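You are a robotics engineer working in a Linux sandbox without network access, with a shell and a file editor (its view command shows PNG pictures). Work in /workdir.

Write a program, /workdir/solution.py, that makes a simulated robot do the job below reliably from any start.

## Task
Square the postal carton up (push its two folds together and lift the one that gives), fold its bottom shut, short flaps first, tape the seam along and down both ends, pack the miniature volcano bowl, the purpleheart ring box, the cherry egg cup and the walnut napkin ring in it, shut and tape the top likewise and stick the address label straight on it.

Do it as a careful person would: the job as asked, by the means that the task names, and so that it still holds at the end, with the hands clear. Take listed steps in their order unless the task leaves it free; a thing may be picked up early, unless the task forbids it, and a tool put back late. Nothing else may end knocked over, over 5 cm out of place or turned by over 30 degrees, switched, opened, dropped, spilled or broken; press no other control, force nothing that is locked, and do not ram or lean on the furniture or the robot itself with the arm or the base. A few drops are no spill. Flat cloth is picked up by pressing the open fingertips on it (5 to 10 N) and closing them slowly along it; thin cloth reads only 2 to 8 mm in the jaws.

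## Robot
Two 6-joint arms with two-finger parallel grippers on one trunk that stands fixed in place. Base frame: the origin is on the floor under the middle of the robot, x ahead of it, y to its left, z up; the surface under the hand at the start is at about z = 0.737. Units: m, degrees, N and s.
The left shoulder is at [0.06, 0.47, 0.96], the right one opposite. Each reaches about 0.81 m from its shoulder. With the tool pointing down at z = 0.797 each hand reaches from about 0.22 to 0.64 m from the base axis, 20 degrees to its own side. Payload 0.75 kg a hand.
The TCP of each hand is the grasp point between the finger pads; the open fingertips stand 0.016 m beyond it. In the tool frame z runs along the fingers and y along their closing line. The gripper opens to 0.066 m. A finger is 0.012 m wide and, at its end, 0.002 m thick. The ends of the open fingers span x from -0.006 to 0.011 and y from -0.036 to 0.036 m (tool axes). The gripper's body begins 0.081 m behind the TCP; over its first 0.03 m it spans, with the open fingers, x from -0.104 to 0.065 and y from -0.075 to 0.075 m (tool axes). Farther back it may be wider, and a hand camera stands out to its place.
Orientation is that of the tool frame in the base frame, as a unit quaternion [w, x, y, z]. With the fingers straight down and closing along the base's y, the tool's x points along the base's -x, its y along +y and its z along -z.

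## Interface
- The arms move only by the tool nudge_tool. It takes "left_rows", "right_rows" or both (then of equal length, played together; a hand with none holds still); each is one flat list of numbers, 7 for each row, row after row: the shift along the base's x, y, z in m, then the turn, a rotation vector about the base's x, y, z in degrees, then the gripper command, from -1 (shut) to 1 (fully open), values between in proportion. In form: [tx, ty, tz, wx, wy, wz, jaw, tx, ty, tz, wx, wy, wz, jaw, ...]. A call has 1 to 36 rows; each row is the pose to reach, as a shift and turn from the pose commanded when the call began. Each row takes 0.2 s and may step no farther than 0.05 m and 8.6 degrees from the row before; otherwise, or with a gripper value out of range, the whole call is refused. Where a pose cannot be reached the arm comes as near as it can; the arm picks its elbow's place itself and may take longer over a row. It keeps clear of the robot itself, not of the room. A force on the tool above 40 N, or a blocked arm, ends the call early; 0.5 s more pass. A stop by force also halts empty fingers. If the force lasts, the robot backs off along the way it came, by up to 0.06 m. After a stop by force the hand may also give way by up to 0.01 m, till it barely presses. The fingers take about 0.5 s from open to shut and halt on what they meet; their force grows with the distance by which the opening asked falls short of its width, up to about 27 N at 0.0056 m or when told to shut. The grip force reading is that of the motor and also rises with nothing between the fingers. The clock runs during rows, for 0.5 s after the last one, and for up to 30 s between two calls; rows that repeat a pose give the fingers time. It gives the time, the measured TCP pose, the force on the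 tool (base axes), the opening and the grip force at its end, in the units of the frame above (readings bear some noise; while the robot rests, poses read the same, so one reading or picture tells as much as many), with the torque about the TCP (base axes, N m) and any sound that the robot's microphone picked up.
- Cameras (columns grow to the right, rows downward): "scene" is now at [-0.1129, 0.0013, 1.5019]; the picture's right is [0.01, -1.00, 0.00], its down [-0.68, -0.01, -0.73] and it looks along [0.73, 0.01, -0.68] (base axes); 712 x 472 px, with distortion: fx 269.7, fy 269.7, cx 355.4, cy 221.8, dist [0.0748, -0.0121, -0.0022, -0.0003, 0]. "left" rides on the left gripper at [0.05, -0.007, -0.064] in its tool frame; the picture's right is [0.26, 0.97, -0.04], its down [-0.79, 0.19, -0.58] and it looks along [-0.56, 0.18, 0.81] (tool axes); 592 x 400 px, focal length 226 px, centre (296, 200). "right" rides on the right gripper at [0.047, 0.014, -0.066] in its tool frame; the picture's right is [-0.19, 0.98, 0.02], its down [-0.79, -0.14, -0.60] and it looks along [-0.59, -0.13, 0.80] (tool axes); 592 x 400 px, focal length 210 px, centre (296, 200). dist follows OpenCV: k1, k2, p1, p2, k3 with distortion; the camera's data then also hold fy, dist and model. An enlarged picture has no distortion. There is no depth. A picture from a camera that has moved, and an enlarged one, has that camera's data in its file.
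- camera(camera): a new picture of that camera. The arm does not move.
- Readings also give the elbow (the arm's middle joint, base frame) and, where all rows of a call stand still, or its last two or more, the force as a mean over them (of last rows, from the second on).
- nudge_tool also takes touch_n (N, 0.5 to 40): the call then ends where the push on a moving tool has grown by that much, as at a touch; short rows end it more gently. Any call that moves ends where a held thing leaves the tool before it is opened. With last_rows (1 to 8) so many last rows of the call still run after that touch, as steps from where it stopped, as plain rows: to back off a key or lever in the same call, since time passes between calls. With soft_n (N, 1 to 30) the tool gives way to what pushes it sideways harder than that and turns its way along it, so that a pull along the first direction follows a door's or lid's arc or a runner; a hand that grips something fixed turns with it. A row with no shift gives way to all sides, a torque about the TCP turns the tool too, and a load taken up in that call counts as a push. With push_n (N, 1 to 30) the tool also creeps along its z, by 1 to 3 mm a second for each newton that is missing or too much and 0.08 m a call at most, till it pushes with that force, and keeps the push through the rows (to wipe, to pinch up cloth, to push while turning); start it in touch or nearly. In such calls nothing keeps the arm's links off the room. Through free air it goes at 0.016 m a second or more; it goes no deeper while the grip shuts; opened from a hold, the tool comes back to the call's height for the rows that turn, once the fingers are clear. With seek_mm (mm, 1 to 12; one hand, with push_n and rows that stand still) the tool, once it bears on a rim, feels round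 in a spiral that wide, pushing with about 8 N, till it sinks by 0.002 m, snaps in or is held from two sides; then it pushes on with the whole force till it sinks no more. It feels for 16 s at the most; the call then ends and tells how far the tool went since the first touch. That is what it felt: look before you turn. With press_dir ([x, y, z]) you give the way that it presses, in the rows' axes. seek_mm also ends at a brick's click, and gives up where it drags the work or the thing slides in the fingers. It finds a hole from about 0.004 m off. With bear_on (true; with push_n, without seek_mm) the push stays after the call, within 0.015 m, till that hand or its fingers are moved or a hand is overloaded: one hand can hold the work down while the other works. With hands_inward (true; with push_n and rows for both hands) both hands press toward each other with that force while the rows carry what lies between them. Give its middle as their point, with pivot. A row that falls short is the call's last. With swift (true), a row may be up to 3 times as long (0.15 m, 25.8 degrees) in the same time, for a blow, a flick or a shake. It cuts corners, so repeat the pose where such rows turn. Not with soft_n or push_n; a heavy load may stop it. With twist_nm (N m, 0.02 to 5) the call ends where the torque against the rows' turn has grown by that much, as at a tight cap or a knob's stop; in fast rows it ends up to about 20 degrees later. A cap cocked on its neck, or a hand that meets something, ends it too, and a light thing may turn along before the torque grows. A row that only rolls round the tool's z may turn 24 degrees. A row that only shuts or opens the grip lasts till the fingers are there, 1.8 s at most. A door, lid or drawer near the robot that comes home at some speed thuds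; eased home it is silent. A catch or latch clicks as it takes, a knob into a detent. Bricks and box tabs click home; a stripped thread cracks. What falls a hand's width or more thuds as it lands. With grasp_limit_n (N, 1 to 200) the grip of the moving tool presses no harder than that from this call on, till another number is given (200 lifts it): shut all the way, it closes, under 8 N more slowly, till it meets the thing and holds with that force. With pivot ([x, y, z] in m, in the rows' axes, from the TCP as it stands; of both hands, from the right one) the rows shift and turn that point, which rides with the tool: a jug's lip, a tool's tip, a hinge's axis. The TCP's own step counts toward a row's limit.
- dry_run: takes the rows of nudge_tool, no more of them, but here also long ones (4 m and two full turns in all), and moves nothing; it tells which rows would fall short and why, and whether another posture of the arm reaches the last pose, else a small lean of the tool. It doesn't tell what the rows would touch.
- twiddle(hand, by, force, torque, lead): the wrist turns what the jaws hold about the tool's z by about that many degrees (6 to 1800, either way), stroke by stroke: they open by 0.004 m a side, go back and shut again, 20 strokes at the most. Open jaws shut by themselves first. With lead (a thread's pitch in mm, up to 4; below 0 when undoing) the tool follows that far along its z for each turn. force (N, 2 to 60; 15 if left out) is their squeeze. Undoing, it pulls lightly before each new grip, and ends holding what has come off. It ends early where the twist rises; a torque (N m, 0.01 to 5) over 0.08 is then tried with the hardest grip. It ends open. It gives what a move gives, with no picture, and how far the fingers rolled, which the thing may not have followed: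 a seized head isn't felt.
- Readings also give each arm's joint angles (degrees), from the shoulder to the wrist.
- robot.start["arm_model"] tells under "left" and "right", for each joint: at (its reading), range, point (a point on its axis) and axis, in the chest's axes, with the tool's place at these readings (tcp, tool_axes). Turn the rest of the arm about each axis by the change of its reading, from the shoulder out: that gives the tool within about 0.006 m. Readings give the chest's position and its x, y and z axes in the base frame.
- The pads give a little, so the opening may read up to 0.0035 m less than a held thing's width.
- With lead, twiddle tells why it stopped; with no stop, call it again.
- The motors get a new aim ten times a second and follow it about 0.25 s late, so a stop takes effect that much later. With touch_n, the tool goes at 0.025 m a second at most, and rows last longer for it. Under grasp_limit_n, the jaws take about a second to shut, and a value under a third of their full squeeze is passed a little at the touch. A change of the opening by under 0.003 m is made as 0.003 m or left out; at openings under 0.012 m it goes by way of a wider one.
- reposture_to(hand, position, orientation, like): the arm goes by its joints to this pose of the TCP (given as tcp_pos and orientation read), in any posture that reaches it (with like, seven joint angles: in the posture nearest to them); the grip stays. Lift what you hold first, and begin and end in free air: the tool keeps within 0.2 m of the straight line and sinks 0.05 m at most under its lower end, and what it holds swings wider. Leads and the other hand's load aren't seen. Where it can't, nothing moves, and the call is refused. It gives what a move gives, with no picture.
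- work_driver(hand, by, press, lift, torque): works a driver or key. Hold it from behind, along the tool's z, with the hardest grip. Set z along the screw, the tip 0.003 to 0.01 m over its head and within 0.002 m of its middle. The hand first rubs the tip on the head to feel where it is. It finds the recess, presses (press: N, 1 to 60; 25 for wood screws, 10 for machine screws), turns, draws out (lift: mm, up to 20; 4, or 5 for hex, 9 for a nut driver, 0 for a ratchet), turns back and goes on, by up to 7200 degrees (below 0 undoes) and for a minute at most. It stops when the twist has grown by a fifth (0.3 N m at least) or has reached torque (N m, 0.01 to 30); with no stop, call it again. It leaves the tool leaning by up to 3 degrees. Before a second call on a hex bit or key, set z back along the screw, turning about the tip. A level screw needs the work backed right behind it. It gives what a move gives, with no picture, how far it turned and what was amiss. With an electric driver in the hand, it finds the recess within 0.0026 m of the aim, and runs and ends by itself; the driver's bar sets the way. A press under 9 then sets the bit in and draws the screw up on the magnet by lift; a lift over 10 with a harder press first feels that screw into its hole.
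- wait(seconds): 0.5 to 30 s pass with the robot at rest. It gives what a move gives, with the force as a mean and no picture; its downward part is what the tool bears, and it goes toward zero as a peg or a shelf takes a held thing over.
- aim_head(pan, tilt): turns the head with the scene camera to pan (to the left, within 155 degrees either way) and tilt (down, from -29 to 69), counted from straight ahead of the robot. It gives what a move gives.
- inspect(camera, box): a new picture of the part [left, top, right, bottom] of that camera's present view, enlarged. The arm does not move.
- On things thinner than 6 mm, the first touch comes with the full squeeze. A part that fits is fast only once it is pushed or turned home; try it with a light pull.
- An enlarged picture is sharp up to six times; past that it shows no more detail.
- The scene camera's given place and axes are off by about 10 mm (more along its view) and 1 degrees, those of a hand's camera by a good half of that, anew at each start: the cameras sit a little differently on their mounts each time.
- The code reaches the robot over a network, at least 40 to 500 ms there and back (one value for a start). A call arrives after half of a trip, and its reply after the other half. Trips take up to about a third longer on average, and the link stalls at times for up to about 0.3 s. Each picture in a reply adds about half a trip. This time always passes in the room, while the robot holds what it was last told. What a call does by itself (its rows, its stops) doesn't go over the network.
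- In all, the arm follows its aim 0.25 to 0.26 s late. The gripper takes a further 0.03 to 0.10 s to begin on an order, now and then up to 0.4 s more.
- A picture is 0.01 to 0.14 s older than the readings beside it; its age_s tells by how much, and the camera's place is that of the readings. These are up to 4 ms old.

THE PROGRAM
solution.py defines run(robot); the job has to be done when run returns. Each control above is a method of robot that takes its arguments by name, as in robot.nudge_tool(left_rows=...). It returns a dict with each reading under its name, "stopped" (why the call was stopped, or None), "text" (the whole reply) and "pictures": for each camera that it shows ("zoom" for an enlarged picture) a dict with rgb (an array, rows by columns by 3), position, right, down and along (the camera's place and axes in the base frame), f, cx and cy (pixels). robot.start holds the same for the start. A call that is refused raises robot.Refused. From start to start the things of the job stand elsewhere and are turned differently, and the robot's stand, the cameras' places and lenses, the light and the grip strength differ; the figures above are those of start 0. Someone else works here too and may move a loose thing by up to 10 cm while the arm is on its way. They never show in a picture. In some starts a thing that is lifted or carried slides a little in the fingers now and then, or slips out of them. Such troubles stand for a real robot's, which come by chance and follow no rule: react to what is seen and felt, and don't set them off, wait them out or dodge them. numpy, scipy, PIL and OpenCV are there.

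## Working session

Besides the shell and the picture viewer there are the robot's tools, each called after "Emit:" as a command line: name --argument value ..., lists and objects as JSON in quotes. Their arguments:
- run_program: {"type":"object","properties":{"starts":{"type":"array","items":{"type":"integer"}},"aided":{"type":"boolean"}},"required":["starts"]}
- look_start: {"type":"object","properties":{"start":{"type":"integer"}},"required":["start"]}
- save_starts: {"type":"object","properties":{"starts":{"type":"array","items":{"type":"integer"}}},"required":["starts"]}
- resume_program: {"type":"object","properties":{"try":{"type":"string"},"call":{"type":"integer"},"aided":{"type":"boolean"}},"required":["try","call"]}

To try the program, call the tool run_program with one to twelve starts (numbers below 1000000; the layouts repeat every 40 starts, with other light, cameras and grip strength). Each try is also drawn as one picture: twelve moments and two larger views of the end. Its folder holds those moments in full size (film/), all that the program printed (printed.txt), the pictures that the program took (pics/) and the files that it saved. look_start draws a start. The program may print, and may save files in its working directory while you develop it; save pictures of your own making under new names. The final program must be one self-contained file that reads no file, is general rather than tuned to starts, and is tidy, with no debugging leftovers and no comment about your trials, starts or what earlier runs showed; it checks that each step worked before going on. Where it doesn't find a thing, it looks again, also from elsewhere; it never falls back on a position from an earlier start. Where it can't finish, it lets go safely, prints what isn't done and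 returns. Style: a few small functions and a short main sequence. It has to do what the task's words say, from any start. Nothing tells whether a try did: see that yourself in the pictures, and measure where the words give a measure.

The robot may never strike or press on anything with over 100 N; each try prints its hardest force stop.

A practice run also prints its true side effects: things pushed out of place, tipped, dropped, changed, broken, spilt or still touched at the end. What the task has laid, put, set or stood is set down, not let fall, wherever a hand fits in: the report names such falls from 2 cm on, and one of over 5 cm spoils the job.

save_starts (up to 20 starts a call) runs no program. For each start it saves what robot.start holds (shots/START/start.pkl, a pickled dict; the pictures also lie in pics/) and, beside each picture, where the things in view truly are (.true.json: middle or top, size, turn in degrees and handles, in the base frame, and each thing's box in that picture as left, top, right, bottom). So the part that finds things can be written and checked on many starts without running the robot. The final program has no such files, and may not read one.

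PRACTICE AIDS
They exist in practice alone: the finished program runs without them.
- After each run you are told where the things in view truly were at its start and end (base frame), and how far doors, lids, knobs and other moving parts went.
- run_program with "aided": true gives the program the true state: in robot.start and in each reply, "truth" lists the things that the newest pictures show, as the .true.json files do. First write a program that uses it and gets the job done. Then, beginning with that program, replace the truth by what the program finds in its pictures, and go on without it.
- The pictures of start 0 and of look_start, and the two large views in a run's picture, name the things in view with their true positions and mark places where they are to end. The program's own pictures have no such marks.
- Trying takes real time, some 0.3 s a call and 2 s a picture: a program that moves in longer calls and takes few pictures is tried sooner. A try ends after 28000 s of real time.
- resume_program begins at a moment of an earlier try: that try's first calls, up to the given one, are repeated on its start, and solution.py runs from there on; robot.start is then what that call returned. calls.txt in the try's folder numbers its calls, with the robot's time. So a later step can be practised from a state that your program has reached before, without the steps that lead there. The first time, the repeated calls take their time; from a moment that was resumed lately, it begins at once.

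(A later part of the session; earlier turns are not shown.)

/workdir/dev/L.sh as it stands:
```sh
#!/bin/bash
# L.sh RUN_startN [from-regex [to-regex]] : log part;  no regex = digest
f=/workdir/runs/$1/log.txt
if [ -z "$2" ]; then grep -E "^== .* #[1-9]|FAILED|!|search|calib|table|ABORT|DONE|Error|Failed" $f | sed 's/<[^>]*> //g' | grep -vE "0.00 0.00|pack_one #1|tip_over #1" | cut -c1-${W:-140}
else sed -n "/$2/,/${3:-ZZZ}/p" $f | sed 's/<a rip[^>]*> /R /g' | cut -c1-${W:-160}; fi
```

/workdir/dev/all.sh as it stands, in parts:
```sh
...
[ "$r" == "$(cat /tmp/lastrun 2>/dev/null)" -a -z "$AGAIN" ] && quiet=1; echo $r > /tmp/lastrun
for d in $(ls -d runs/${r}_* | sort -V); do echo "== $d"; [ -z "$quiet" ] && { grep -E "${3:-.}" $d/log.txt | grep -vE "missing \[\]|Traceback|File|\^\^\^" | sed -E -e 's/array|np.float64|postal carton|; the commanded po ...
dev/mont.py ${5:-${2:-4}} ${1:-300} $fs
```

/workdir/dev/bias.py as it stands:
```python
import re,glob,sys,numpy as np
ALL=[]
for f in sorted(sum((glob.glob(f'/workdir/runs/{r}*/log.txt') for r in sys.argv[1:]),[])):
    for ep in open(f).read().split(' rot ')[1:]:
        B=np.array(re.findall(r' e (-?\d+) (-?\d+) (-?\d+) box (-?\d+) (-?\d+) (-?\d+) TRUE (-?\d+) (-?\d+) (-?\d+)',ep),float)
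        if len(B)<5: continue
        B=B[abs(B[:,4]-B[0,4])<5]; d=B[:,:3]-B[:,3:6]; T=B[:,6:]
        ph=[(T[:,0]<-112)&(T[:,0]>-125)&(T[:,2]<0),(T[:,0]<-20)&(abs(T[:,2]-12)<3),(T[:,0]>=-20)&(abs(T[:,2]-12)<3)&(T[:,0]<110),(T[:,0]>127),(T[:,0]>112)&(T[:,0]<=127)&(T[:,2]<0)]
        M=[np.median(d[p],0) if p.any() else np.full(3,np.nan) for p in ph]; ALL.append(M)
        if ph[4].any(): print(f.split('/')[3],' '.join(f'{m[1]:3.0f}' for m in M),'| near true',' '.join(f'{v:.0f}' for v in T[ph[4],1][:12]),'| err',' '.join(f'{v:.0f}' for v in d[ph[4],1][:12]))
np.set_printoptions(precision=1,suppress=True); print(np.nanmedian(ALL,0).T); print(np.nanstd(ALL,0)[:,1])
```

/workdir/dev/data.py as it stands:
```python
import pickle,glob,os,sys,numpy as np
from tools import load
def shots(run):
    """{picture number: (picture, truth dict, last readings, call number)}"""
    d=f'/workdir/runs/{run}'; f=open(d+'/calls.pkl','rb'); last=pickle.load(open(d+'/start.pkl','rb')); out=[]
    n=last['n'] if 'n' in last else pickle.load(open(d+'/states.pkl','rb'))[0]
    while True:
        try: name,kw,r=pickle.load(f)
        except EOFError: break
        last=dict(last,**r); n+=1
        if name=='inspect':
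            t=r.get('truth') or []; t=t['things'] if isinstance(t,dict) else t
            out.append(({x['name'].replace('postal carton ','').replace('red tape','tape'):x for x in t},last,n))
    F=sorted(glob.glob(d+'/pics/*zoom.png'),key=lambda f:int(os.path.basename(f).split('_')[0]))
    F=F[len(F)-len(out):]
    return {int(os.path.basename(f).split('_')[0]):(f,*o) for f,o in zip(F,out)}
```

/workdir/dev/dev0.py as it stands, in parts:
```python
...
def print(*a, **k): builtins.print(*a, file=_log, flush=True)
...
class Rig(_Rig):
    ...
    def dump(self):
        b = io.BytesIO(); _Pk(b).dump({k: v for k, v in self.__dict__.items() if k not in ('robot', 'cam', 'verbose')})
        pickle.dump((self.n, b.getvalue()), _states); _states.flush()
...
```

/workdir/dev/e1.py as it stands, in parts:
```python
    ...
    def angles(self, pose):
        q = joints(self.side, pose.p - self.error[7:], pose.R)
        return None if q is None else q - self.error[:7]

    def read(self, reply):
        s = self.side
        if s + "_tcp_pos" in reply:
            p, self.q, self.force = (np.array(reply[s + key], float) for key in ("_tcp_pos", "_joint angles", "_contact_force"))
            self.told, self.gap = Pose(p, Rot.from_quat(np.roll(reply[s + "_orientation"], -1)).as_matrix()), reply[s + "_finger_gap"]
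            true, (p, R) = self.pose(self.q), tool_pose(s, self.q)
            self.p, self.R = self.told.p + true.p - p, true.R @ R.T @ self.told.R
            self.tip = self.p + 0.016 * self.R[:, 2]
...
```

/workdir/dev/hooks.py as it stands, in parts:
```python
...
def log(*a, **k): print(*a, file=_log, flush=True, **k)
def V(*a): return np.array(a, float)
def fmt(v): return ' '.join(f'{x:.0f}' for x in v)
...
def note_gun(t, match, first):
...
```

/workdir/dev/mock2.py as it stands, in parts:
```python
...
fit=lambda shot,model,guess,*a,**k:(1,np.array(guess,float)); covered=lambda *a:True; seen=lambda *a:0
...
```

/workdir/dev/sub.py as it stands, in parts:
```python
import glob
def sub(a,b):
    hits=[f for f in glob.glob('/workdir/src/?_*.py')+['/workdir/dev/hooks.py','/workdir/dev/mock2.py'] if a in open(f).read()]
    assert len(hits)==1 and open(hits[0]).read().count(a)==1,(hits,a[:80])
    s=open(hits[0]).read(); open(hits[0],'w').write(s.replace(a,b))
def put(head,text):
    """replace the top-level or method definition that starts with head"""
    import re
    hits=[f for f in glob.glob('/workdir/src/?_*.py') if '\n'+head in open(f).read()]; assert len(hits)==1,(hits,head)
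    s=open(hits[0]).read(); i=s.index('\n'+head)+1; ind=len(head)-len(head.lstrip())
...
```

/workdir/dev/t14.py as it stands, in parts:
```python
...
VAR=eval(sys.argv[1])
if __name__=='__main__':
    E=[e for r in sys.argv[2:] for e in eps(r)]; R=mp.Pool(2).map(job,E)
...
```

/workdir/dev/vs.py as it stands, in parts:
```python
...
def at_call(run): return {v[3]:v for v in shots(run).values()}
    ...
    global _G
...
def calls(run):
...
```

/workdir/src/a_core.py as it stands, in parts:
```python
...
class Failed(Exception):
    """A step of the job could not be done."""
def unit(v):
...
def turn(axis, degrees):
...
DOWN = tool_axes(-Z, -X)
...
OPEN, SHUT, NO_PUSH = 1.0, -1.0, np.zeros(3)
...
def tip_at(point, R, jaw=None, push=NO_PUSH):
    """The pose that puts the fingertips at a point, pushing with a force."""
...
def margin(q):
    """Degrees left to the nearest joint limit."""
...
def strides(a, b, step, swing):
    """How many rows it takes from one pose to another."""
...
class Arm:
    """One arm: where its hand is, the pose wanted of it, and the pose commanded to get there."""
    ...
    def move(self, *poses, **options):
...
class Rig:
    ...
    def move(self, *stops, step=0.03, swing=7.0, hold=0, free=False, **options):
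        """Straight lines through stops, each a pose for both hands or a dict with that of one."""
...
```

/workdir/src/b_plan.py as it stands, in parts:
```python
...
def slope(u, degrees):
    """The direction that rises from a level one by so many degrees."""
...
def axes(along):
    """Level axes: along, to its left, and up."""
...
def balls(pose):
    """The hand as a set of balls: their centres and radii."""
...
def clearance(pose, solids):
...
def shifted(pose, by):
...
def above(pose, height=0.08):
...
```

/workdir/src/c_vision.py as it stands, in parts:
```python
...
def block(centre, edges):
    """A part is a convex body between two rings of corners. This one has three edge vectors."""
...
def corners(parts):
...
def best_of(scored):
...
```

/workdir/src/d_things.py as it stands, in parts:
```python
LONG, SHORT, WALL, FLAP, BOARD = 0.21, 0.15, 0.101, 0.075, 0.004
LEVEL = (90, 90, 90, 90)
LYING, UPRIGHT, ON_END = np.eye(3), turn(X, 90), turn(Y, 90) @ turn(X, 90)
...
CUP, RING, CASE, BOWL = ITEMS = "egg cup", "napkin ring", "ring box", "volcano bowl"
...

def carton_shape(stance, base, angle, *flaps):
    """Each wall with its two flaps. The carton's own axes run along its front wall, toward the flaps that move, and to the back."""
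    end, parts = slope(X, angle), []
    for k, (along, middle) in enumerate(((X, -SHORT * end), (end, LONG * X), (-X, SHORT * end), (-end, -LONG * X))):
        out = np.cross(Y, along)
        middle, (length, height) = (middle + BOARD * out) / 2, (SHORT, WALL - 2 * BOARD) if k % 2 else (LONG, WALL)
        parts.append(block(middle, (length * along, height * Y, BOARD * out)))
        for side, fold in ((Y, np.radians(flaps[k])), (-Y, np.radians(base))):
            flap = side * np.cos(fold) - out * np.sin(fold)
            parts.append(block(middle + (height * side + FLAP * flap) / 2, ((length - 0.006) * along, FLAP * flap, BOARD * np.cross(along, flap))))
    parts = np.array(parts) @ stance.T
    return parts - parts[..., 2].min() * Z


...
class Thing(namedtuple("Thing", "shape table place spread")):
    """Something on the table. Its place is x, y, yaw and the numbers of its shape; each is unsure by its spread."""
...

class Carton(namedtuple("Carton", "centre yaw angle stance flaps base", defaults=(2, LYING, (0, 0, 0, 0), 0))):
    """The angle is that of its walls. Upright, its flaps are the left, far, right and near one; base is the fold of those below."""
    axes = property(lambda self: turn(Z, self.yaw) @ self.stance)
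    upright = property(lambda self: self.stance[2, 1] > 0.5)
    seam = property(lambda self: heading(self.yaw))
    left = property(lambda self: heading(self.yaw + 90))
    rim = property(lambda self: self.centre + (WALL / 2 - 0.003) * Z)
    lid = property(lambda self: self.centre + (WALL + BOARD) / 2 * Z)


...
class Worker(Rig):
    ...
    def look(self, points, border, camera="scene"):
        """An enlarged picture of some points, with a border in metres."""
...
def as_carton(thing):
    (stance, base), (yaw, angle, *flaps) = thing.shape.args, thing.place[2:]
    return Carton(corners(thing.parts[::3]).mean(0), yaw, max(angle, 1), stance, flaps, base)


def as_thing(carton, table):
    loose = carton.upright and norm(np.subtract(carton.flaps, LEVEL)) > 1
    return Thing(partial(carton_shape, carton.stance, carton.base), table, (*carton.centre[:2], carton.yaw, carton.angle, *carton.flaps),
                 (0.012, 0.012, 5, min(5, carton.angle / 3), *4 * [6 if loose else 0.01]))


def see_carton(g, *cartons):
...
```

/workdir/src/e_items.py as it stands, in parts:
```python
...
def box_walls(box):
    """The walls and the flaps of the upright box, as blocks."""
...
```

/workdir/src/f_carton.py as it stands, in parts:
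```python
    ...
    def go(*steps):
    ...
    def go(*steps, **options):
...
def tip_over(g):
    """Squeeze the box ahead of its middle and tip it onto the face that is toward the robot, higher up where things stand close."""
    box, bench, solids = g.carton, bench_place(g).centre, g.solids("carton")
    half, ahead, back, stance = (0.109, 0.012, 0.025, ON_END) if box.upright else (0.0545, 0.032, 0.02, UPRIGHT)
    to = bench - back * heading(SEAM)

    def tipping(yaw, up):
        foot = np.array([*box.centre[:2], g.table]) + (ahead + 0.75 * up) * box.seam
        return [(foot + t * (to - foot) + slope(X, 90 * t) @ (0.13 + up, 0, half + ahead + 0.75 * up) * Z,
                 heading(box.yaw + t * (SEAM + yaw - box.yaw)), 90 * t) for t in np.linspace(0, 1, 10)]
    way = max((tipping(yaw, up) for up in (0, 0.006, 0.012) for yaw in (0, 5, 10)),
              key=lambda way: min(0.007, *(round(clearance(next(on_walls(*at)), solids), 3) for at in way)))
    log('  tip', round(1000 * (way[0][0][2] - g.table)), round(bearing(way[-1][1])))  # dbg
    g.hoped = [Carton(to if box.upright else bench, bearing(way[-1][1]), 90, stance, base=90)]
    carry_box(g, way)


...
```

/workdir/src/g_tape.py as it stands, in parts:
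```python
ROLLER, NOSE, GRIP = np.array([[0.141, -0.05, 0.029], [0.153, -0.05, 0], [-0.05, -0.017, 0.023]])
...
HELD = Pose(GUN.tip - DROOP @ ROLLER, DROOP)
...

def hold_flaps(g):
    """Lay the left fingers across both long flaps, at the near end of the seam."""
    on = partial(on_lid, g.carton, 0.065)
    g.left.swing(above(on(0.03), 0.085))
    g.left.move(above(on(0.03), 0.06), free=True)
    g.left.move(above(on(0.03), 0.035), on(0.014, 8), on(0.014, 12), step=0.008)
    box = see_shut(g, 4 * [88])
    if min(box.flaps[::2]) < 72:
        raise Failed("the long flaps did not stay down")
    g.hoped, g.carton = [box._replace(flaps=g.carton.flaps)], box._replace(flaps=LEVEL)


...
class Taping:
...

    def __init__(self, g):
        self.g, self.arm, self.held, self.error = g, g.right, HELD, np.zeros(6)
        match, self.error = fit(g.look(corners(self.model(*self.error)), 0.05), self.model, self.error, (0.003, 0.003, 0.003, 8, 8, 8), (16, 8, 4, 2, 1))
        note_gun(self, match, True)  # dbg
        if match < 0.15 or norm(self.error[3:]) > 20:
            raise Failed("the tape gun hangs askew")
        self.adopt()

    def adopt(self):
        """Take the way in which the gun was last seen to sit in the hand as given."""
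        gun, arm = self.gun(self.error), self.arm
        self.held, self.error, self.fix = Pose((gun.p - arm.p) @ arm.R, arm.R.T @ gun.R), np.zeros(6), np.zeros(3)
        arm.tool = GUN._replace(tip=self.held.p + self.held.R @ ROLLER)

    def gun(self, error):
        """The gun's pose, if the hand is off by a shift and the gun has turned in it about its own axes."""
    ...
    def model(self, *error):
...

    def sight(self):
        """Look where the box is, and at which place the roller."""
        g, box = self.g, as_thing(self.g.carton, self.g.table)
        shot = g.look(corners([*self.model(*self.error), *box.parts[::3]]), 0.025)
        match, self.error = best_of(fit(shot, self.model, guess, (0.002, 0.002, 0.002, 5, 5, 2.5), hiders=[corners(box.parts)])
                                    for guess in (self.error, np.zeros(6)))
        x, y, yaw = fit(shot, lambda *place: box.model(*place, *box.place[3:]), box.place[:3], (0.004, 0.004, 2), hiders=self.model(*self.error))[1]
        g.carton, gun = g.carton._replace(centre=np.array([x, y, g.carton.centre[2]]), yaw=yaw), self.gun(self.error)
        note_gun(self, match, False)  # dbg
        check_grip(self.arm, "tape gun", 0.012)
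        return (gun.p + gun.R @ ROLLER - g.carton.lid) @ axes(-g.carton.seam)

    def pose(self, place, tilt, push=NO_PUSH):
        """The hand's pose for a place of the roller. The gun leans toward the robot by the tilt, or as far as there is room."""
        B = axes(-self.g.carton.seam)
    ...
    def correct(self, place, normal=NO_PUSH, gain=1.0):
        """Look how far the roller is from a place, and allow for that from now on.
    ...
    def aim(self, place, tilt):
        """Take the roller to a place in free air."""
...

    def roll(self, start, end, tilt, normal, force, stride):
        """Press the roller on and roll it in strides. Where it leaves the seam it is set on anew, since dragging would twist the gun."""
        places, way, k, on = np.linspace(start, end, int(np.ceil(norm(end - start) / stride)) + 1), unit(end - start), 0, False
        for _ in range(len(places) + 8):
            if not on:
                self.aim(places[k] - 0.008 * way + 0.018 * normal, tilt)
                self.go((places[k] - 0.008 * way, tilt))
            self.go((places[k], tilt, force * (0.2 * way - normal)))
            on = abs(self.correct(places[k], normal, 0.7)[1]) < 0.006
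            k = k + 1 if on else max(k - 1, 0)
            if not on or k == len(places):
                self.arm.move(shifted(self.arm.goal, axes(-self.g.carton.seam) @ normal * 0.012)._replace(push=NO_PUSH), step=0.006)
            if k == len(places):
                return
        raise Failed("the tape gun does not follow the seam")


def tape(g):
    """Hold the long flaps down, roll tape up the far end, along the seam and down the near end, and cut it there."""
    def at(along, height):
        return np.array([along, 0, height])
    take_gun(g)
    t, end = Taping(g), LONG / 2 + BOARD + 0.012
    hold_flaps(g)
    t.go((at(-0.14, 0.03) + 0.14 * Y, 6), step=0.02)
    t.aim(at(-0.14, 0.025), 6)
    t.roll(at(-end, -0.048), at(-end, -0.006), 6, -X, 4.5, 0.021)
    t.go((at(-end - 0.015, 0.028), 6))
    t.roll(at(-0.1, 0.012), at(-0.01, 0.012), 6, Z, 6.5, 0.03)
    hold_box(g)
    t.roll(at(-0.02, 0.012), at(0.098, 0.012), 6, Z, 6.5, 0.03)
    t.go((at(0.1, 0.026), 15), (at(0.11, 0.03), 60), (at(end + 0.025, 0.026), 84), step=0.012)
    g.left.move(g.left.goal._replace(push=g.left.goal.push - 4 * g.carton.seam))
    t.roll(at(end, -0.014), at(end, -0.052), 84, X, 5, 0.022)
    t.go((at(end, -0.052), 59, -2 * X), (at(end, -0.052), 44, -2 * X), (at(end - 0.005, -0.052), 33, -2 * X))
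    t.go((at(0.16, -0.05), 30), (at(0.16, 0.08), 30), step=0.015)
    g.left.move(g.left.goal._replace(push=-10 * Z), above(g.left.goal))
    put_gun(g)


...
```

```bash
cd /workdir && dev/L.sh 087_start25; grep -n "left the tool" runs/0[6-8]*/log.txt | cut -c1-170 | tail -20
```

```text
calib 52 0.46 1.5 | 14 4 -23 -2 -5 -6 | -2 -0 -0 4 -4 -2 -8 -0 1 -1 | 5 -1 0 5 3 -21 -12 -2 -2 2
table e 1.3
  ! 183 stopped in row 28 (left hand): the held thing left the tool
  search carton 0.34 0.55
  621 FAILED the tape gun does not follow the seam @1356: 421 -22 800 yaw -16 tilt 90 a 88 bb90 bl90 tb90 tf81 tl91 tr91 | l 1 0 -1 F 1 -2 1
== 13 tape #1 call 639 t 1137 cpu 103
  ! 655 stopped in row 11 (right hand): the held thing left the tool
  657 FAILED a thing slipped from the hand @1352: 420 0 800 yaw -15 tilt 90 a 88 bb90 bf90 bl90 tb88 tf78 tl91 tr91 | l -7 -6 1 F -2 1 3 g 5
  !! resync left -2 -16 39
== 13 tape #2 call 667 t 1195 cpu 106
  !! centre box 2 51 -14
  ! 670 the left wrist leant on something, up to 4 N
  ! 671 the left wrist leant on something, up to 9 N
  ! 672 the left wrist leant on something, up to 10 N
  search tape gun 0.06 0.79
  685 FAILED the tape gun was not found @1349: 424 -53 801 yaw -19 tilt 90 a -1 
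== 13 tape #3 call 693 t 1238 cpu 115
ABORT                             ~~~~~^^^^^^^^^^^^^^^^^^
    if g.attempt >= MAXTRY and step is tape: raise RuntimeError('maxtry')
RuntimeError: maxtry
runs/061_start23/log.txt:3:  ! 57 ['stopped in row 9 (left hand): the held thing left the tool; the commanded pose is now the measured one']
runs/063_start23/log.txt:3:  ! 57 ['stopped in row 10 (left hand): the held thing left the tool; the commanded pose is now the measured one']
runs/064_start23/log.txt:3:  ! 57 ['stopped in row 10 (left hand): the held thing left the tool; the commanded pose is now the measured one']
runs/077_start23/log.txt:49:  ! 287 ['stopped in row 11 (left hand): the held thing left the tool; the commanded pose is now the measured one']
runs/079_start0/log.txt:43:  ! 158 stopped in row 27 (left hand): the held thing left the tool
runs/079_start0/log.txt:44:  ! 159 stopped (left hand): the held thing left the tool
runs/079_start3/log.txt:61:  ! 184 stopped in row 28 (right hand): the held thing left the tool
runs/082_start14/log.txt:44:  ! 216 stopped in row 30 (left hand): the held thing left the tool
runs/082_start3/log.txt:49:  ! 205 stopped in row 28 (left hand): the held thing left the tool
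runs/083_start1/log.txt:46:  ! 214 stopped in row 28 (left hand): the held thing left the tool
runs/083_start23/log.txt:38:  ! 183 stopped in row 29 (left hand): the held thing left the tool
runs/083_start28/log.txt:39:  ! 186 stopped in row 28 (right hand): the held thing left the tool
runs/086_start13/log.txt:65:  ! 288 stopped in row 28 (left hand): the held thing left the tool
runs/086_start13/log.txt:66:  ! 289 stopped (right hand): the held thing left the tool
runs/086_start4/log.txt:40:  ! 180 stopped in row 29 (left hand): the held thing left the tool
runs/087_start25/log.txt:42:  ! 183 stopped in row 28 (left hand): the held thing left the tool
runs/087_start25/log.txt:235:<thud>   ! 655 stopped in row 11 (right hand): the held thing left the tool
```

```bash
cd /workdir && W=170 dev/L.sh 087_start25 "== 13 tape #0" "== 13 tape #2" | cut -c1-170 | (head -14; echo ...; tail -22); cat dev/sh.py
```

```text
== 13 tape #0 call 509 t 959 cpu 85
  510 tape gun 0.78 511 -339 -6
  513 tape gun 0.70 511 -339 -6 | e -1 4 yaw -6
  520 0.69 held 149 29 132 rot 1 -3 2 e -2 2 1
  524 carton 0.35 402 -96 -17 89 87 100 90 90 | e -1 3 yaw -17 tilt 90 a 88 bb90 bl90 tb90 tf80 tl91 tr91
  527 0.71 e 2 -0 -0 box 2 -3 -2 TRUE -141 -3 28 miss -0 1 5 lag -3 -2 6 fix 0 -1 -4
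  529 0.62 e -1 2 -1 box 2 -2 -2 TRUE -141 -7 -57 miss -0 -2 0 lag -5 -3 5 fix 0 1 -4
<rip>   532 0.60 e -1 2 -1 box 2 -2 -2 TRUE -121 -6 -53 miss -0 0 -0 lag 8 -4 2 fix 5 1 -4
<rip>   534 0.61 e -1 2 -1 box 2 -2 -2 TRUE -120 -6 -33 miss -0 -1 -0 lag 9 -4 2 fix 12 1 -4
<rip>   536 0.63 e -0 1 -1 box 2 -3 -2 TRUE -120 -3 -11 miss -0 1 -0 lag 4 -3 3 fix 14 0 -4
  540 0.67 e 1 1 -1 box 2 -2 -2 TRUE -101 -3 23 miss 6 1 -6 lag -1 -2 1 fix 10 -0 1
  542 0.68 e 2 0 -1 box 2 -3 -2 TRUE -108 -2 31 miss 0 1 3 lag -2 -2 5 fix 9 -1 -2
  545 0.64 e 1 -1 -1 box 2 -2 -2 TRUE -110 1 7 miss -11 3 -3 lag -12 2 1 fix 17 -3 -1
  547 0.59 e 1 1 -0 box 2 -3 -2 TRUE -110 6 7 miss -33 11 -3 lag -31 10 -0 fix 40 -11 -1
...
3 tape gun 0.69 517 -339 -5 | e -1 4 yaw -6
  650 0.68 held 147 30 136 rot 3 -2 2 e -4 3 -1
  654 carton 0.34 402 -73 -14 89 89 90 89 90 | e -1 2 yaw -15 tilt 90 a 88 bb90 bl90 tb90 tf79 tl91 tr91
<thud>   ! 655 stopped in row 11 (right hand): the held thing left the tool
  657 FAILED a thing slipped from the hand @1352: 420 0 800 yaw -15 tilt 90 a 88 bb90 bf90 bl90 tb88 tf78 tl91 tr91 | l -7 -6 1 F -2 1 3 g 53 | r 1 0 6 F 1 0 -2 g 0
  !! resync left -2 -16 39
  665 carton 0.54 402 -74 -14 87 53 93 55 90 | e ? yaw -15 tilt 90 a -1 
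  666 carton 0.30 402 -74 -14 87 90 90 90 90 | e ? yaw -15 tilt 90 a -1 
  covered -5 -3 -5 -5 -6 -19 -18 -16 -4 -3 1 3
  covered 0 -0 -0 0 0 1 0 -0 0 -0 0 6
== 13 tape #2 call 667 t 1195 cpu 106
# sh.py RUN:CALL ... -> pics/m.png
from vs import *
A=[a.split(':') for a in sys.argv[1:]]; S={r:at_call(r) for r,_ in A}
ims=[cv2.putText(np.ascontiguousarray(cv2.resize(load(S[r][int(n)][0])['rgb'],(600,400),interpolation=cv2.INTER_AREA)),f'{r[9:]}:{n}',(2,16),0,.6,(255,255,0),2) for r,ns in A for n in ns.split(',')]
tile(ims,2 if len(ims) in(1,2,4) else 3)
```

```bash
cd /workdir/dev && OMP_NUM_THREADS=1 python3 sh.py 087_start25:650,654,657,666 && cat > /tmp/a.py <<'E'
from vs import *
C=calls('087_start25')
for n in range(643,660):
    name,kw,r=C[n]
    if name=='nudge_tool':
        print(n,{k:(len(v)//7 if 'rows' in k else v) for k,v in kw.items()},r['clock'],r['right_finger_gap'],r['right_grip_force'],fmt(V(*r['right_tcp_pos'])*1000),fmt(r['right_contact_force']),fmt(r['right_joint angles']))
    else: print(n,name)
S=at_call('087_start25')
for n in sorted(S):
    if n>645 and 'tape gun' in S[n][1]: t=S[n][1]['tape gun']; print(n,t['centre'],t['yaw'],t['tilt'])
E
OMP_NUM_THREADS=1 python3 -c "exec(open('/tmp/a.py').read())"; cat ../runs/087_start25/printed.txt | tail -5; ls ../runs/087_start25
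```

```text
643 inspect
644 {'right_rows': 4} 1147.7 0.053 0.1 464 -354 816 1 0 2 16 27 0 101 -0 54 -157
645 {'grasp_limit_n': 10, 'right_rows': 8} 1152.5 0.0221 9.6 463 -354 769 -1 -1 2 16 33 0 102 -0 47 -157
646 {'right_rows': 20} 1157.3 0.0221 9.7 548 -362 955 3 1 -6 13 31 0 64 -0 86 -161
647 {'grasp_limit_n': 200, 'right_rows': 9} 1159.8 0.0218 30.5 463 -355 1071 2 -0 -7 16 14 0 70 -0 98 -157
648 {'right_rows': 19} 1164.3 0.0218 30.5 413 -434 1114 6 2 -2 6 1 0 78 -0 102 -28
649 {'right_rows': 5} 1166.0 0.0218 30.9 396 -451 1122 5 0 -1 3 -2 0 81 0 103 5
650 inspect
651 {'left_rows': 21} 1171.4 0.0218 30.7 396 -451 1122 6 -0 -1 3 -2 0 81 0 103 5
652 {'left_rows': 1} 1172.4 0.0218 30.9 396 -451 1122 6 -0 -1 3 -2 0 81 0 103 5
653 {'left_rows': 11} 1175.3 0.0218 30.4 396 -451 1122 5 -0 -1 3 -2 0 81 0 103 5
654 inspect
655 {'right_rows': 13} 1180.1 0.0 25.1 492 -280 1098 -4 -1 -2 13 5 0 83 28 69 -51
656 reposture_to
657 inspect
658 {'grasp_limit_n': 200, 'left_rows': 6} 1183.3 0.0 24.9 493 -280 1104 0 0 -4 13 5 0 82 28 69 -51
659 {'left_rows': 7} 1185.4 0.0 24.5 493 -280 1104 1 -1 -2 13 5 0 82 28 69 -51
650 [0.347, -0.468, 1.087] 179.0 47
654 [0.347, -0.469, 1.087] 179.0 47
665 [0.555, -0.432, 0.776] 153.0 174
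666 [0.556, -0.431, 0.775] 153.0 176
667 [0.556, -0.431, 0.775] 153.0 176
676 [0.554, -0.44, 0.776] 152.0 175
677 [0.555, -0.44, 0.775] 152.0 176
678 [0.554, -0.441, 0.776] 152.0 174
679 [0.555, -0.441, 0.775] 152.0 176
684 [0.553, -0.445, 0.776] 151.0 175
685 [0.554, -0.444, 0.775] 151.0 176
691 [0.552, -0.448, 0.776] 150.0 175
692 [0.553, -0.448, 0.775] 150.0 176
693 [0.553, -0.448, 0.775] 150.0 176
calls.pkl
calls.txt
film
film.png
log.txt
pics
printed.txt
solution.py
start.pkl
states.pkl
```

View /workdir/pics/m.png

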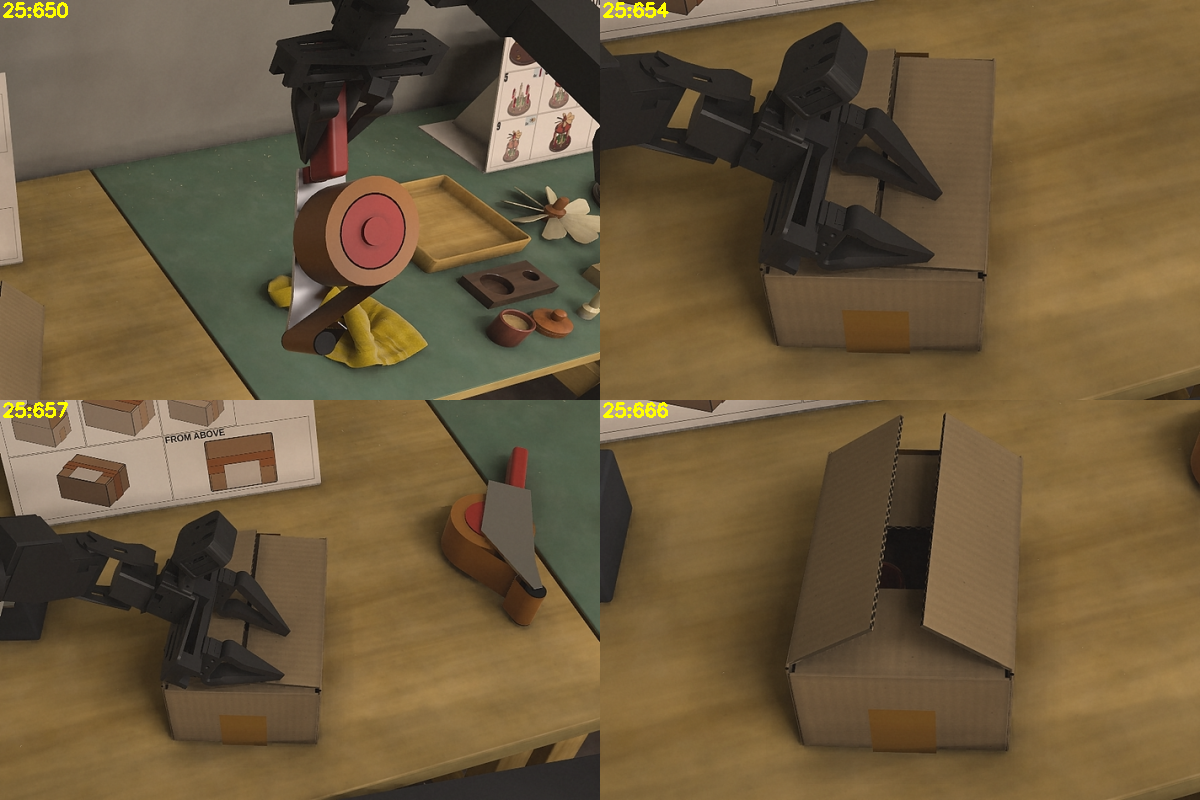

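```bash
cd /workdir/dev && cat > /tmp/e.py <<'E'
from sub import *
put('def carton_shape(','''
def carton_shape(stance, base, shut, angle, *flaps):
    """Each wall with its two flaps. The carton's own axes run along its front wall, toward the flaps that move, and to the back.

    Shut flaps span the whole end, since tape hides their seam."""
    end, parts = slope(X, angle), []
    for k, (along, middle) in enumerate(((X, -SHORT * end), (end, LONG * X), (-X, SHORT * end), (-end, -LONG * X))):
        out = np.cross(Y, along)
        middle, (length, height) = (middle + BOARD * out) / 2, (SHORT, WALL - 2 * BOARD) if k % 2 else (LONG, WALL)
        parts.append(block(middle, (length * along, height * Y, BOARD * out)))
        for side, fold, whole in ((Y, np.radians(flaps[k]), shut), (-Y, 0, base)):
            flap = -2 * middle if whole else FLAP * (side * np.cos(fold) - out * np.sin(fold))
            parts.append(block(middle + (height * side + flap) / 2, ((length - 0.006) * along, flap, BOARD * unit(np.cross(along, flap)))))
    parts = np.array(parts) @ stance.T
    return parts - parts[..., 2].min() * Z
''')
sub('''base is the fold of those below."""''','''base: those below are shut."""''')
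sub('''defaults=(2, LYING, (0, 0, 0, 0), 0)''','''defaults=(2, LYING, (0, 0, 0, 0), False)''')
sub('stance, base=90)]','stance, base=True)]')
sub('(stance, base), (yaw','(stance, base, _), (yaw')
put('def as_thing(','''
def as_thing(carton, table):
    shut = norm(np.subtract(carton.flaps, LEVEL)) < 1
    return Thing(partial(carton_shape, carton.stance, carton.base, shut), table, (*carton.centre[:2], carton.yaw, carton.angle, *carton.flaps),
                 (0.012, 0.012, 5, min(5, carton.angle / 3), *4 * [6 if carton.upright and not shut else 0.01]))
''')
put('    def __init__(self, g):\n        self.g, self.arm','''
    def __init__(self, g):
        self.g, self.arm, self.held, self.error = g, g.right, HELD, np.zeros(6)
        self.match, self.error = self.find(g.look(corners(self.model(*self.error)), 0.05))
        note_gun(self, self.match, True)  # dbg
        if self.match < 0.15 or norm(self.error[3:]) > 20:
            raise Failed("the tape gun hangs askew")
        self.adopt()
        hold_flaps(g)
        self.box = g.carton

    def find(self, shot, hiders=()):
        return fit(shot, self.model, np.zeros(6), (0.003, 0.003, 0.003, 8, 8, 8), (16, 8, 4, 2, 1), hiders)
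''')
put('    def sight(self):','''
    def sight(self):
        """Look where the box is, and at which place the roller."""
        g, box = self.g, as_thing(self.g.carton, self.g.table)
        shot, hiders = g.look(corners([*self.model(*self.error), *box.parts[::3]]), 0.025), [corners(box.parts)]
        found = [fit(shot, self.model, guess, (0.002, 0.002, 0.002, 5, 5, 2.5), hiders=hiders) for guess in (self.error, np.zeros(6))]
        match, self.error = best_of(found if best_of(found)[0] > 0.7 * self.match else [*found, self.find(shot, hiders)])
        x, y, yaw = fit(shot, lambda *place: box.model(*place, *box.place[3:]), box.place[:3], (0.004, 0.004, 2), hiders=self.model(*self.error))[1]
        g.carton, gun = g.carton._replace(centre=np.array([x, y, g.carton.centre[2]]), yaw=yaw), self.gun(self.error)
        note_gun(self, match, False)  # dbg
        if match < 0.5 * self.match or norm(g.carton.centre - self.box.centre) > 0.02:
            raise Failed("the tape gun or the box gave way")
        return (gun.p + gun.R @ ROLLER - g.carton.lid) @ axes(-g.carton.seam)
''')
put('    def roll(self','''
    def set_on(self, place, tilt, normal, drift):
        """Bring the roller up to the card, so far aside as it drifts when it is pressed on."""
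        self.aim(place + 0.018 * normal, tilt)
        self.fix[1] -= drift
        self.go((place, tilt))

    def roll(self, start, end, tilt, normal, force, stride):
        """Press the roller on and roll it in strides. Where it strays or sticks it is set on anew, since dragging would twist the gun."""
        places, way, k, drift = np.linspace(start, end, int(np.ceil(norm(end - start) / stride)) + 1), unit(end - start), 0, 0.0
        for _ in range(7):
            self.set_on(places[k] - (0.008 * way if k else 0), tilt, normal, drift)
            free, first = self.fix + drift * Y, k
            for k in range(first, len(places)):
                self.go((places[k], tilt, force * (0.2 * way - normal)))
                miss = self.correct(places[k], normal, 0.7)
                astray = abs(miss[1]) > 0.006 or miss @ way < -0.012
                if astray:
                    break
            self.arm.move(shifted(self.arm.goal, axes(-self.g.carton.seam) @ normal * 0.012)._replace(push=NO_PUSH), step=0.006)
            self.fix += normal * ((free - self.fix) @ normal) if not astray else free - self.fix
            if not astray:
                return
            k, drift = max(k - 1, 0), drift + np.clip(0.7 * miss[1], -0.004, 0.004) * (k == first)
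        raise Failed("the tape gun does not follow the seam")
''')
sub('''        return np.array([along, 0, height])''','''        return np.array([along, 0.003 if along < 0 else 0.0015 if height > 0 else -0.0015, height])''')
sub('''    hold_flaps(g)
    t.go(''','''    t.go(''')
sub('t.roll(at(-0.1, 0.012), at(-0.01','t.roll(at(-0.095, 0.012), at(-0.01')
E
python3 -c "exec(open('/tmp/e.py').read())"; grep -n "base" ../src/*.py mock2.py | cut -c1-120; OMP_NUM_THREADS=1 python3 bias.py 087
```

```text
../src/d_things.py:29:def carton_shape(stance, base, shut, angle, *flaps):
../src/d_things.py:38:        for side, fold, whole in ((Y, np.radians(flaps[k]), shut), (-Y, 0, base)):
../src/d_things.py:60:class Carton(namedtuple("Carton", "centre yaw angle stance flaps base", defaults=(2, LYING, (0, 0,
../src/d_things.py:61:    """The angle is that of its walls. Upright, its flaps are the left, far, right and near one; b
../src/d_things.py:168:    (stance, base, _), (yaw, angle, *flaps) = thing.shape.args, thing.place[2:]
../src/d_things.py:169:    return Carton(corners(thing.parts[::3]).mean(0), yaw, max(angle, 1), stance, flaps, base)
../src/d_things.py:174:    return Thing(partial(carton_shape, carton.stance, carton.base, shut), table, (*carton.centre[
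../src/f_carton.py:273:    g.hoped = [Carton(to if box.upright else bench, bearing(way[-1][1]), 90, stance, base=True)]
../src/i_job.py:48:       ("turning it over", tip_over, lambda g: g.carton.upright and g.carton.base),
087_start13   2   2   0  -2  -2 | near true 5 4 5 | err -1 -2 -3
087_start13   5   2   2  -2  -3 | near true 7 18 6 6 2 | err -7 1 -5 -3 1
087_start15   5   6   7   0   0 | near true 15 -3 0 2 | err -3 1 -1 1
087_start25   2   3   4   1   0 | near true 4 9 -2 10 -2 -2 -1 | err -2 0 0 -1 0 2 2
087_start26   3   4   3  -2   0 | near true 5 9 5 5 0 | err 1 0 0 -1 0
087_start28   4   4   2   0  -2 | near true -1 3 3 | err 0 -2 -2
087_start4   2   2   1  -1  -3 | near true 2 -1 2 | err -4 1 -3
087_start6   0   3   3   2  -2 | near true 3 6 4 | err -2 2 -2
087_start7   5   5   7   1   1 | near true 22 1 1 3 | err 1 1 -1 1
087_start8   4   2   2   0   0 | near true 2 7 -3 1 5 | err 2 1 0 -1 -3
[[-3.  -0.5  0.   1.   0.5]
 [ 4.8  3.   3.   0.  -1. ]
 [ 2.   0.   0.   4.   5. ]]
[1.9 1.3 2.1 9.2 1.4]
```

```bash
cd /workdir && sed -n '/^class Taping/,/^def covered/p' src/g_tape.py | grep -v '# dbg$' | sed -n '1,16p;70,125p'
```

```text
class Taping:
    """Steers the roller of the held gun by sight. Places are (toward the robot, right, up) from the middle of the lid."""

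    def __init__(self, g):
        self.g, self.arm, self.held, self.error = g, g.right, HELD, np.zeros(6)
        self.match, self.error = self.find(g.look(corners(self.model(*self.error)), 0.05))
        if self.match < 0.15 or norm(self.error[3:]) > 20:
            raise Failed("the tape gun hangs askew")
        self.adopt()
        hold_flaps(g)
        self.box = g.carton

    def find(self, shot, hiders=()):
        return fit(shot, self.model, np.zeros(6), (0.003, 0.003, 0.003, 8, 8, 8), (16, 8, 4, 2, 1), hiders)

    def adopt(self):
                break

    def set_on(self, place, tilt, normal, drift):
        """Bring the roller up to the card, so far aside as it drifts when it is pressed on."""
        self.aim(place + 0.018 * normal, tilt)
        self.fix[1] -= drift
        self.go((place, tilt))

    def roll(self, start, end, tilt, normal, force, stride):
        """Press the roller on and roll it in strides. Where it strays or sticks it is set on anew, since dragging would twist the gun."""
        places, way, k, drift = np.linspace(start, end, int(np.ceil(norm(end - start) / stride)) + 1), unit(end - start), 0, 0.0
        for _ in range(7):
            self.set_on(places[k] - (0.008 * way if k else 0), tilt, normal, drift)
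            free, first = self.fix + drift * Y, k
            for k in range(first, len(places)):
                self.go((places[k], tilt, force * (0.2 * way - normal)))
                miss = self.correct(places[k], normal, 0.7)
                astray = abs(miss[1]) > 0.006 or miss @ way < -0.012
                if astray:
                    break
            self.arm.move(shifted(self.arm.goal, axes(-self.g.carton.seam) @ normal * 0.012)._replace(push=NO_PUSH), step=0.006)
            self.fix += normal * ((free - self.fix) @ normal) if not astray else free - self.fix
            if not astray:
                return
            k, drift = max(k - 1, 0), drift + np.clip(0.7 * miss[1], -0.004, 0.004) * (k == first)
        raise Failed("the tape gun does not follow the seam")


def tape(g):
    """Hold the long flaps down, roll tape up the far end, along the seam and down the near end, and cut it there."""
    def at(along, height):
        return np.array([along, 0.003 if along < 0 else 0.0015 if height > 0 else -0.0015, height])
    take_gun(g)
    t, end = Taping(g), LONG / 2 + BOARD + 0.012
    t.go((at(-0.14, 0.03) + 0.14 * Y, 6), step=0.02)
    t.aim(at(-0.14, 0.025), 6)
    t.roll(at(-end, -0.048), at(-end, -0.006), 6, -X, 4.5, 0.021)
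    t.go((at(-end - 0.015, 0.028), 6))
    t.roll(at(-0.095, 0.012), at(-0.01, 0.012), 6, Z, 6.5, 0.03)
    hold_box(g)
    t.roll(at(-0.02, 0.012), at(0.098, 0.012), 6, Z, 6.5, 0.03)
    t.go((at(0.1, 0.026), 15), (at(0.11, 0.03), 60), (at(end + 0.025, 0.026), 84), step=0.012)
    g.left.move(g.left.goal._replace(push=g.left.goal.push - 4 * g.carton.seam))
    t.roll(at(end, -0.014), at(end, -0.052), 84, X, 5, 0.022)
    t.go((at(end, -0.052), 59, -2 * X), (at(end, -0.052), 44, -2 * X), (at(end - 0.005, -0.052), 33, -2 * X))
    t.go((at(0.16, -0.05), 30), (at(0.16, 0.08), 30), step=0.015)
    g.left.move(g.left.goal._replace(push=-10 * Z), above(g.left.goal))
    put_gun(g)


def covered(shot, box, start, end, slack):
```

```bash
cd /workdir/dev && cat > slots.py <<'E'
from vs import *
import multiprocessing as mp
table=.74
W={BOWL:(.021,.021,.006),CASE:(.0228,.0375,0),CUP:(.0235,.041,0),RING:(.0248,.031,0)}
arm=Arm.__new__(Arm); arm.side='right'
boxes=[Carton(V(.40,y,table+.0545),-18,90,UPRIGHT,(-18,0,-18,0),True) for y in (-.095,-.15)]
box=boxes[0]; walls=box_walls(box)
AL=np.arange(-.06,.061,.004); LA=np.arange(-.048,.049,.004)
def table_of(a):
    name,lean=a; r,h,e=W[name]; out={}
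    for al,la in product(AL,LA):
        opts=[]
        for yaw in range(0,360,10):
            if abs(np.cos(np.radians(yaw)))>.8: continue
            R=turn(Z,box.yaw+yaw)@turn(Y,lean)@DOWN
            P=[tip_at(V(*b.centre[:2],table)+axes(b.seam)@(al,la,.01+(h-.008)*.42),R,(2*r+.012)/.033-1) for b in boxes]
            m=min(margin(arm.angles(p)) for p in P+[above(P[1],.195),above(P[0],.195)])
            if m<3: continue
            c=min(clearance(above(P[0],z),walls) for z in (0,.03,.06))
            if c>.002:
                C,rad=balls(P[0]); C=(C[:20]-V(*box.centre[:2],table+.008))@axes(box.seam); opts.append((c,yaw,C,rad[:20]))
        if opts: out[round(al,3),round(la,3)]=opts
    return out
def hgt(name,pos,C,rad):
    r,h,e=W[name]; 
    if name==BOWL: r,h=r+.003,.015
    if name==CASE: h=.033
    s=norm(C[...,:2]-pos,axis=-1)-r; o=C[...,2]-h
    return (np.hypot(np.maximum(s,0),np.maximum(o,0))+np.minimum(np.maximum(s,o),0)-rad).min(-1)
LIM={CUP:.022,CASE:.03,BOWL:.08,RING:.08}
def score(T,S,order=None,verbose=False):
    ms=[]
    for n,p in S.items():
        others=[o for o in S if o!=n and (order is None or order.index(o)<order.index(n))]
        best=max((min(c,*[hgt(o,S[o],C,rad)+.003 for o in others],1),yaw,c) for c,yaw,C,rad in T[n][p])
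        rest=[LIM[n]-abs(p[0]),.075-abs(p[1])-W[n][0]-W[n][2],min(norm(np.subtract(p,S[o]))-W[n][0]-W[o][0]-(W[n][2]+W[o][2])/2 for o in S if o!=n)]
        ms+= [best[0],*rest]
        if verbose: print('  ',n,p,'yaw',best[1],fmt(V(best[0],best[2],*rest)*1000))
    ms=np.array(ms); return -np.log(np.exp(-ms/.002).sum())*.002
def opt(a):
    T,order,seed=a; R=np.random.default_rng(seed); S={n:list(T[n])[R.integers(len(T[n]))] for n in T}; s=score(T,S,order)
    for i in range(1500):
        n=ITEMS[R.integers(4)]; p=tuple(round(float(v),3) for v in np.add(S[n],R.integers(-2,3,2)*.004))
        if p in T[n]:
            S2={**S,n:p}; s2=score(T,S2,order)
            if s2>s+np.log(R.random())*.002*(1-i/1500): S,s=S2,s2
    return s,S
if __name__=='__main__':
  with mp.Pool(2) as P:
    for lean in (-20,-27):
        T=dict(zip(ITEMS,P.map(table_of,[(n,lean) for n in ITEMS]))); pickle.dump(T,open(f'/tmp/slots{lean}.pkl','wb'))
        print('lean',lean,'now',score(T,{BOWL:(-.04,.032),CASE:(-.032,-.032),CUP:(.02,.032),RING:(.032,-.032)},None,True))
        for order in (None,):
            for s,S in sorted(P.map(opt,[(T,order,k) for k in range(14)]),key=lambda r:-r[0])[:2]: print(order,round(s*1000,1)); score(T,S,order,True)
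E
time OMP_NUM_THREADS=1 python3 slots.py 2>&1 | sed 's/np.float64//g'
```

```text
   volcano bowl (-0.04, 0.032) yaw 140 -1 2 40 16 12
   ring box (-0.032, -0.032) yaw 230 5 10 -2 20 16
   egg cup (0.02, 0.032) yaw 60 8 9 2 19 12
   napkin ring (0.032, -0.032) yaw 320 3 3 48 18 16
lean -20 now -0.00316558892043662
None 0.6
   egg cup (-0.004, -0.036) yaw 300 4 5 18 16 6
   napkin ring (0.052, 0.036) yaw 50 4 4 28 14 4
   ring box (0.004, 0.016) yaw 60 6 9 26 36 4
   volcano bowl (-0.052, 0.036) yaw 130 4 4 28 12 13
None 0.6
   egg cup (0.0, 0.012) yaw 50 4 6 22 40 5
   napkin ring (0.048, 0.036) yaw 50 5 5 32 14 5
   ring box (-0.02, -0.036) yaw 230 6 6 10 16 6
   volcano bowl (-0.052, 0.036) yaw 130 3 4 28 12 10
   volcano bowl (-0.04, 0.032) yaw 140 -4 10 40 16 12
   ring box (-0.032, -0.032) yaw 260 4 4 -2 20 16
   egg cup (0.02, 0.032) yaw 70 8 11 2 19 12
   napkin ring (0.032, -0.032) yaw 280 1 4 48 18 16
lean -27 now -0.004668213634487917
None 2.3
   egg cup (0.012, -0.028) yaw 290 7 7 10 24 24
   napkin ring (-0.06, -0.036) yaw 220 3 3 20 14 24
   ring box (-0.02, 0.044) yaw 110 13 13 10 8 32
   volcano bowl (0.06, 0.032) yaw 50 8 8 20 16 29
None 2.1
   egg cup (-0.016, -0.048) yaw 260 8 8 6 3 21
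   napkin ring (-0.06, 0.032) yaw 130 8 8 20 18 33
   ring box (0.02, 0.04) yaw 80 14 14 10 12 23
   volcano bowl (0.048, -0.024) yaw 300 5 6 32 24 21
real	1m10.706s
user	2m17.734s
sys	0m0.225s
```

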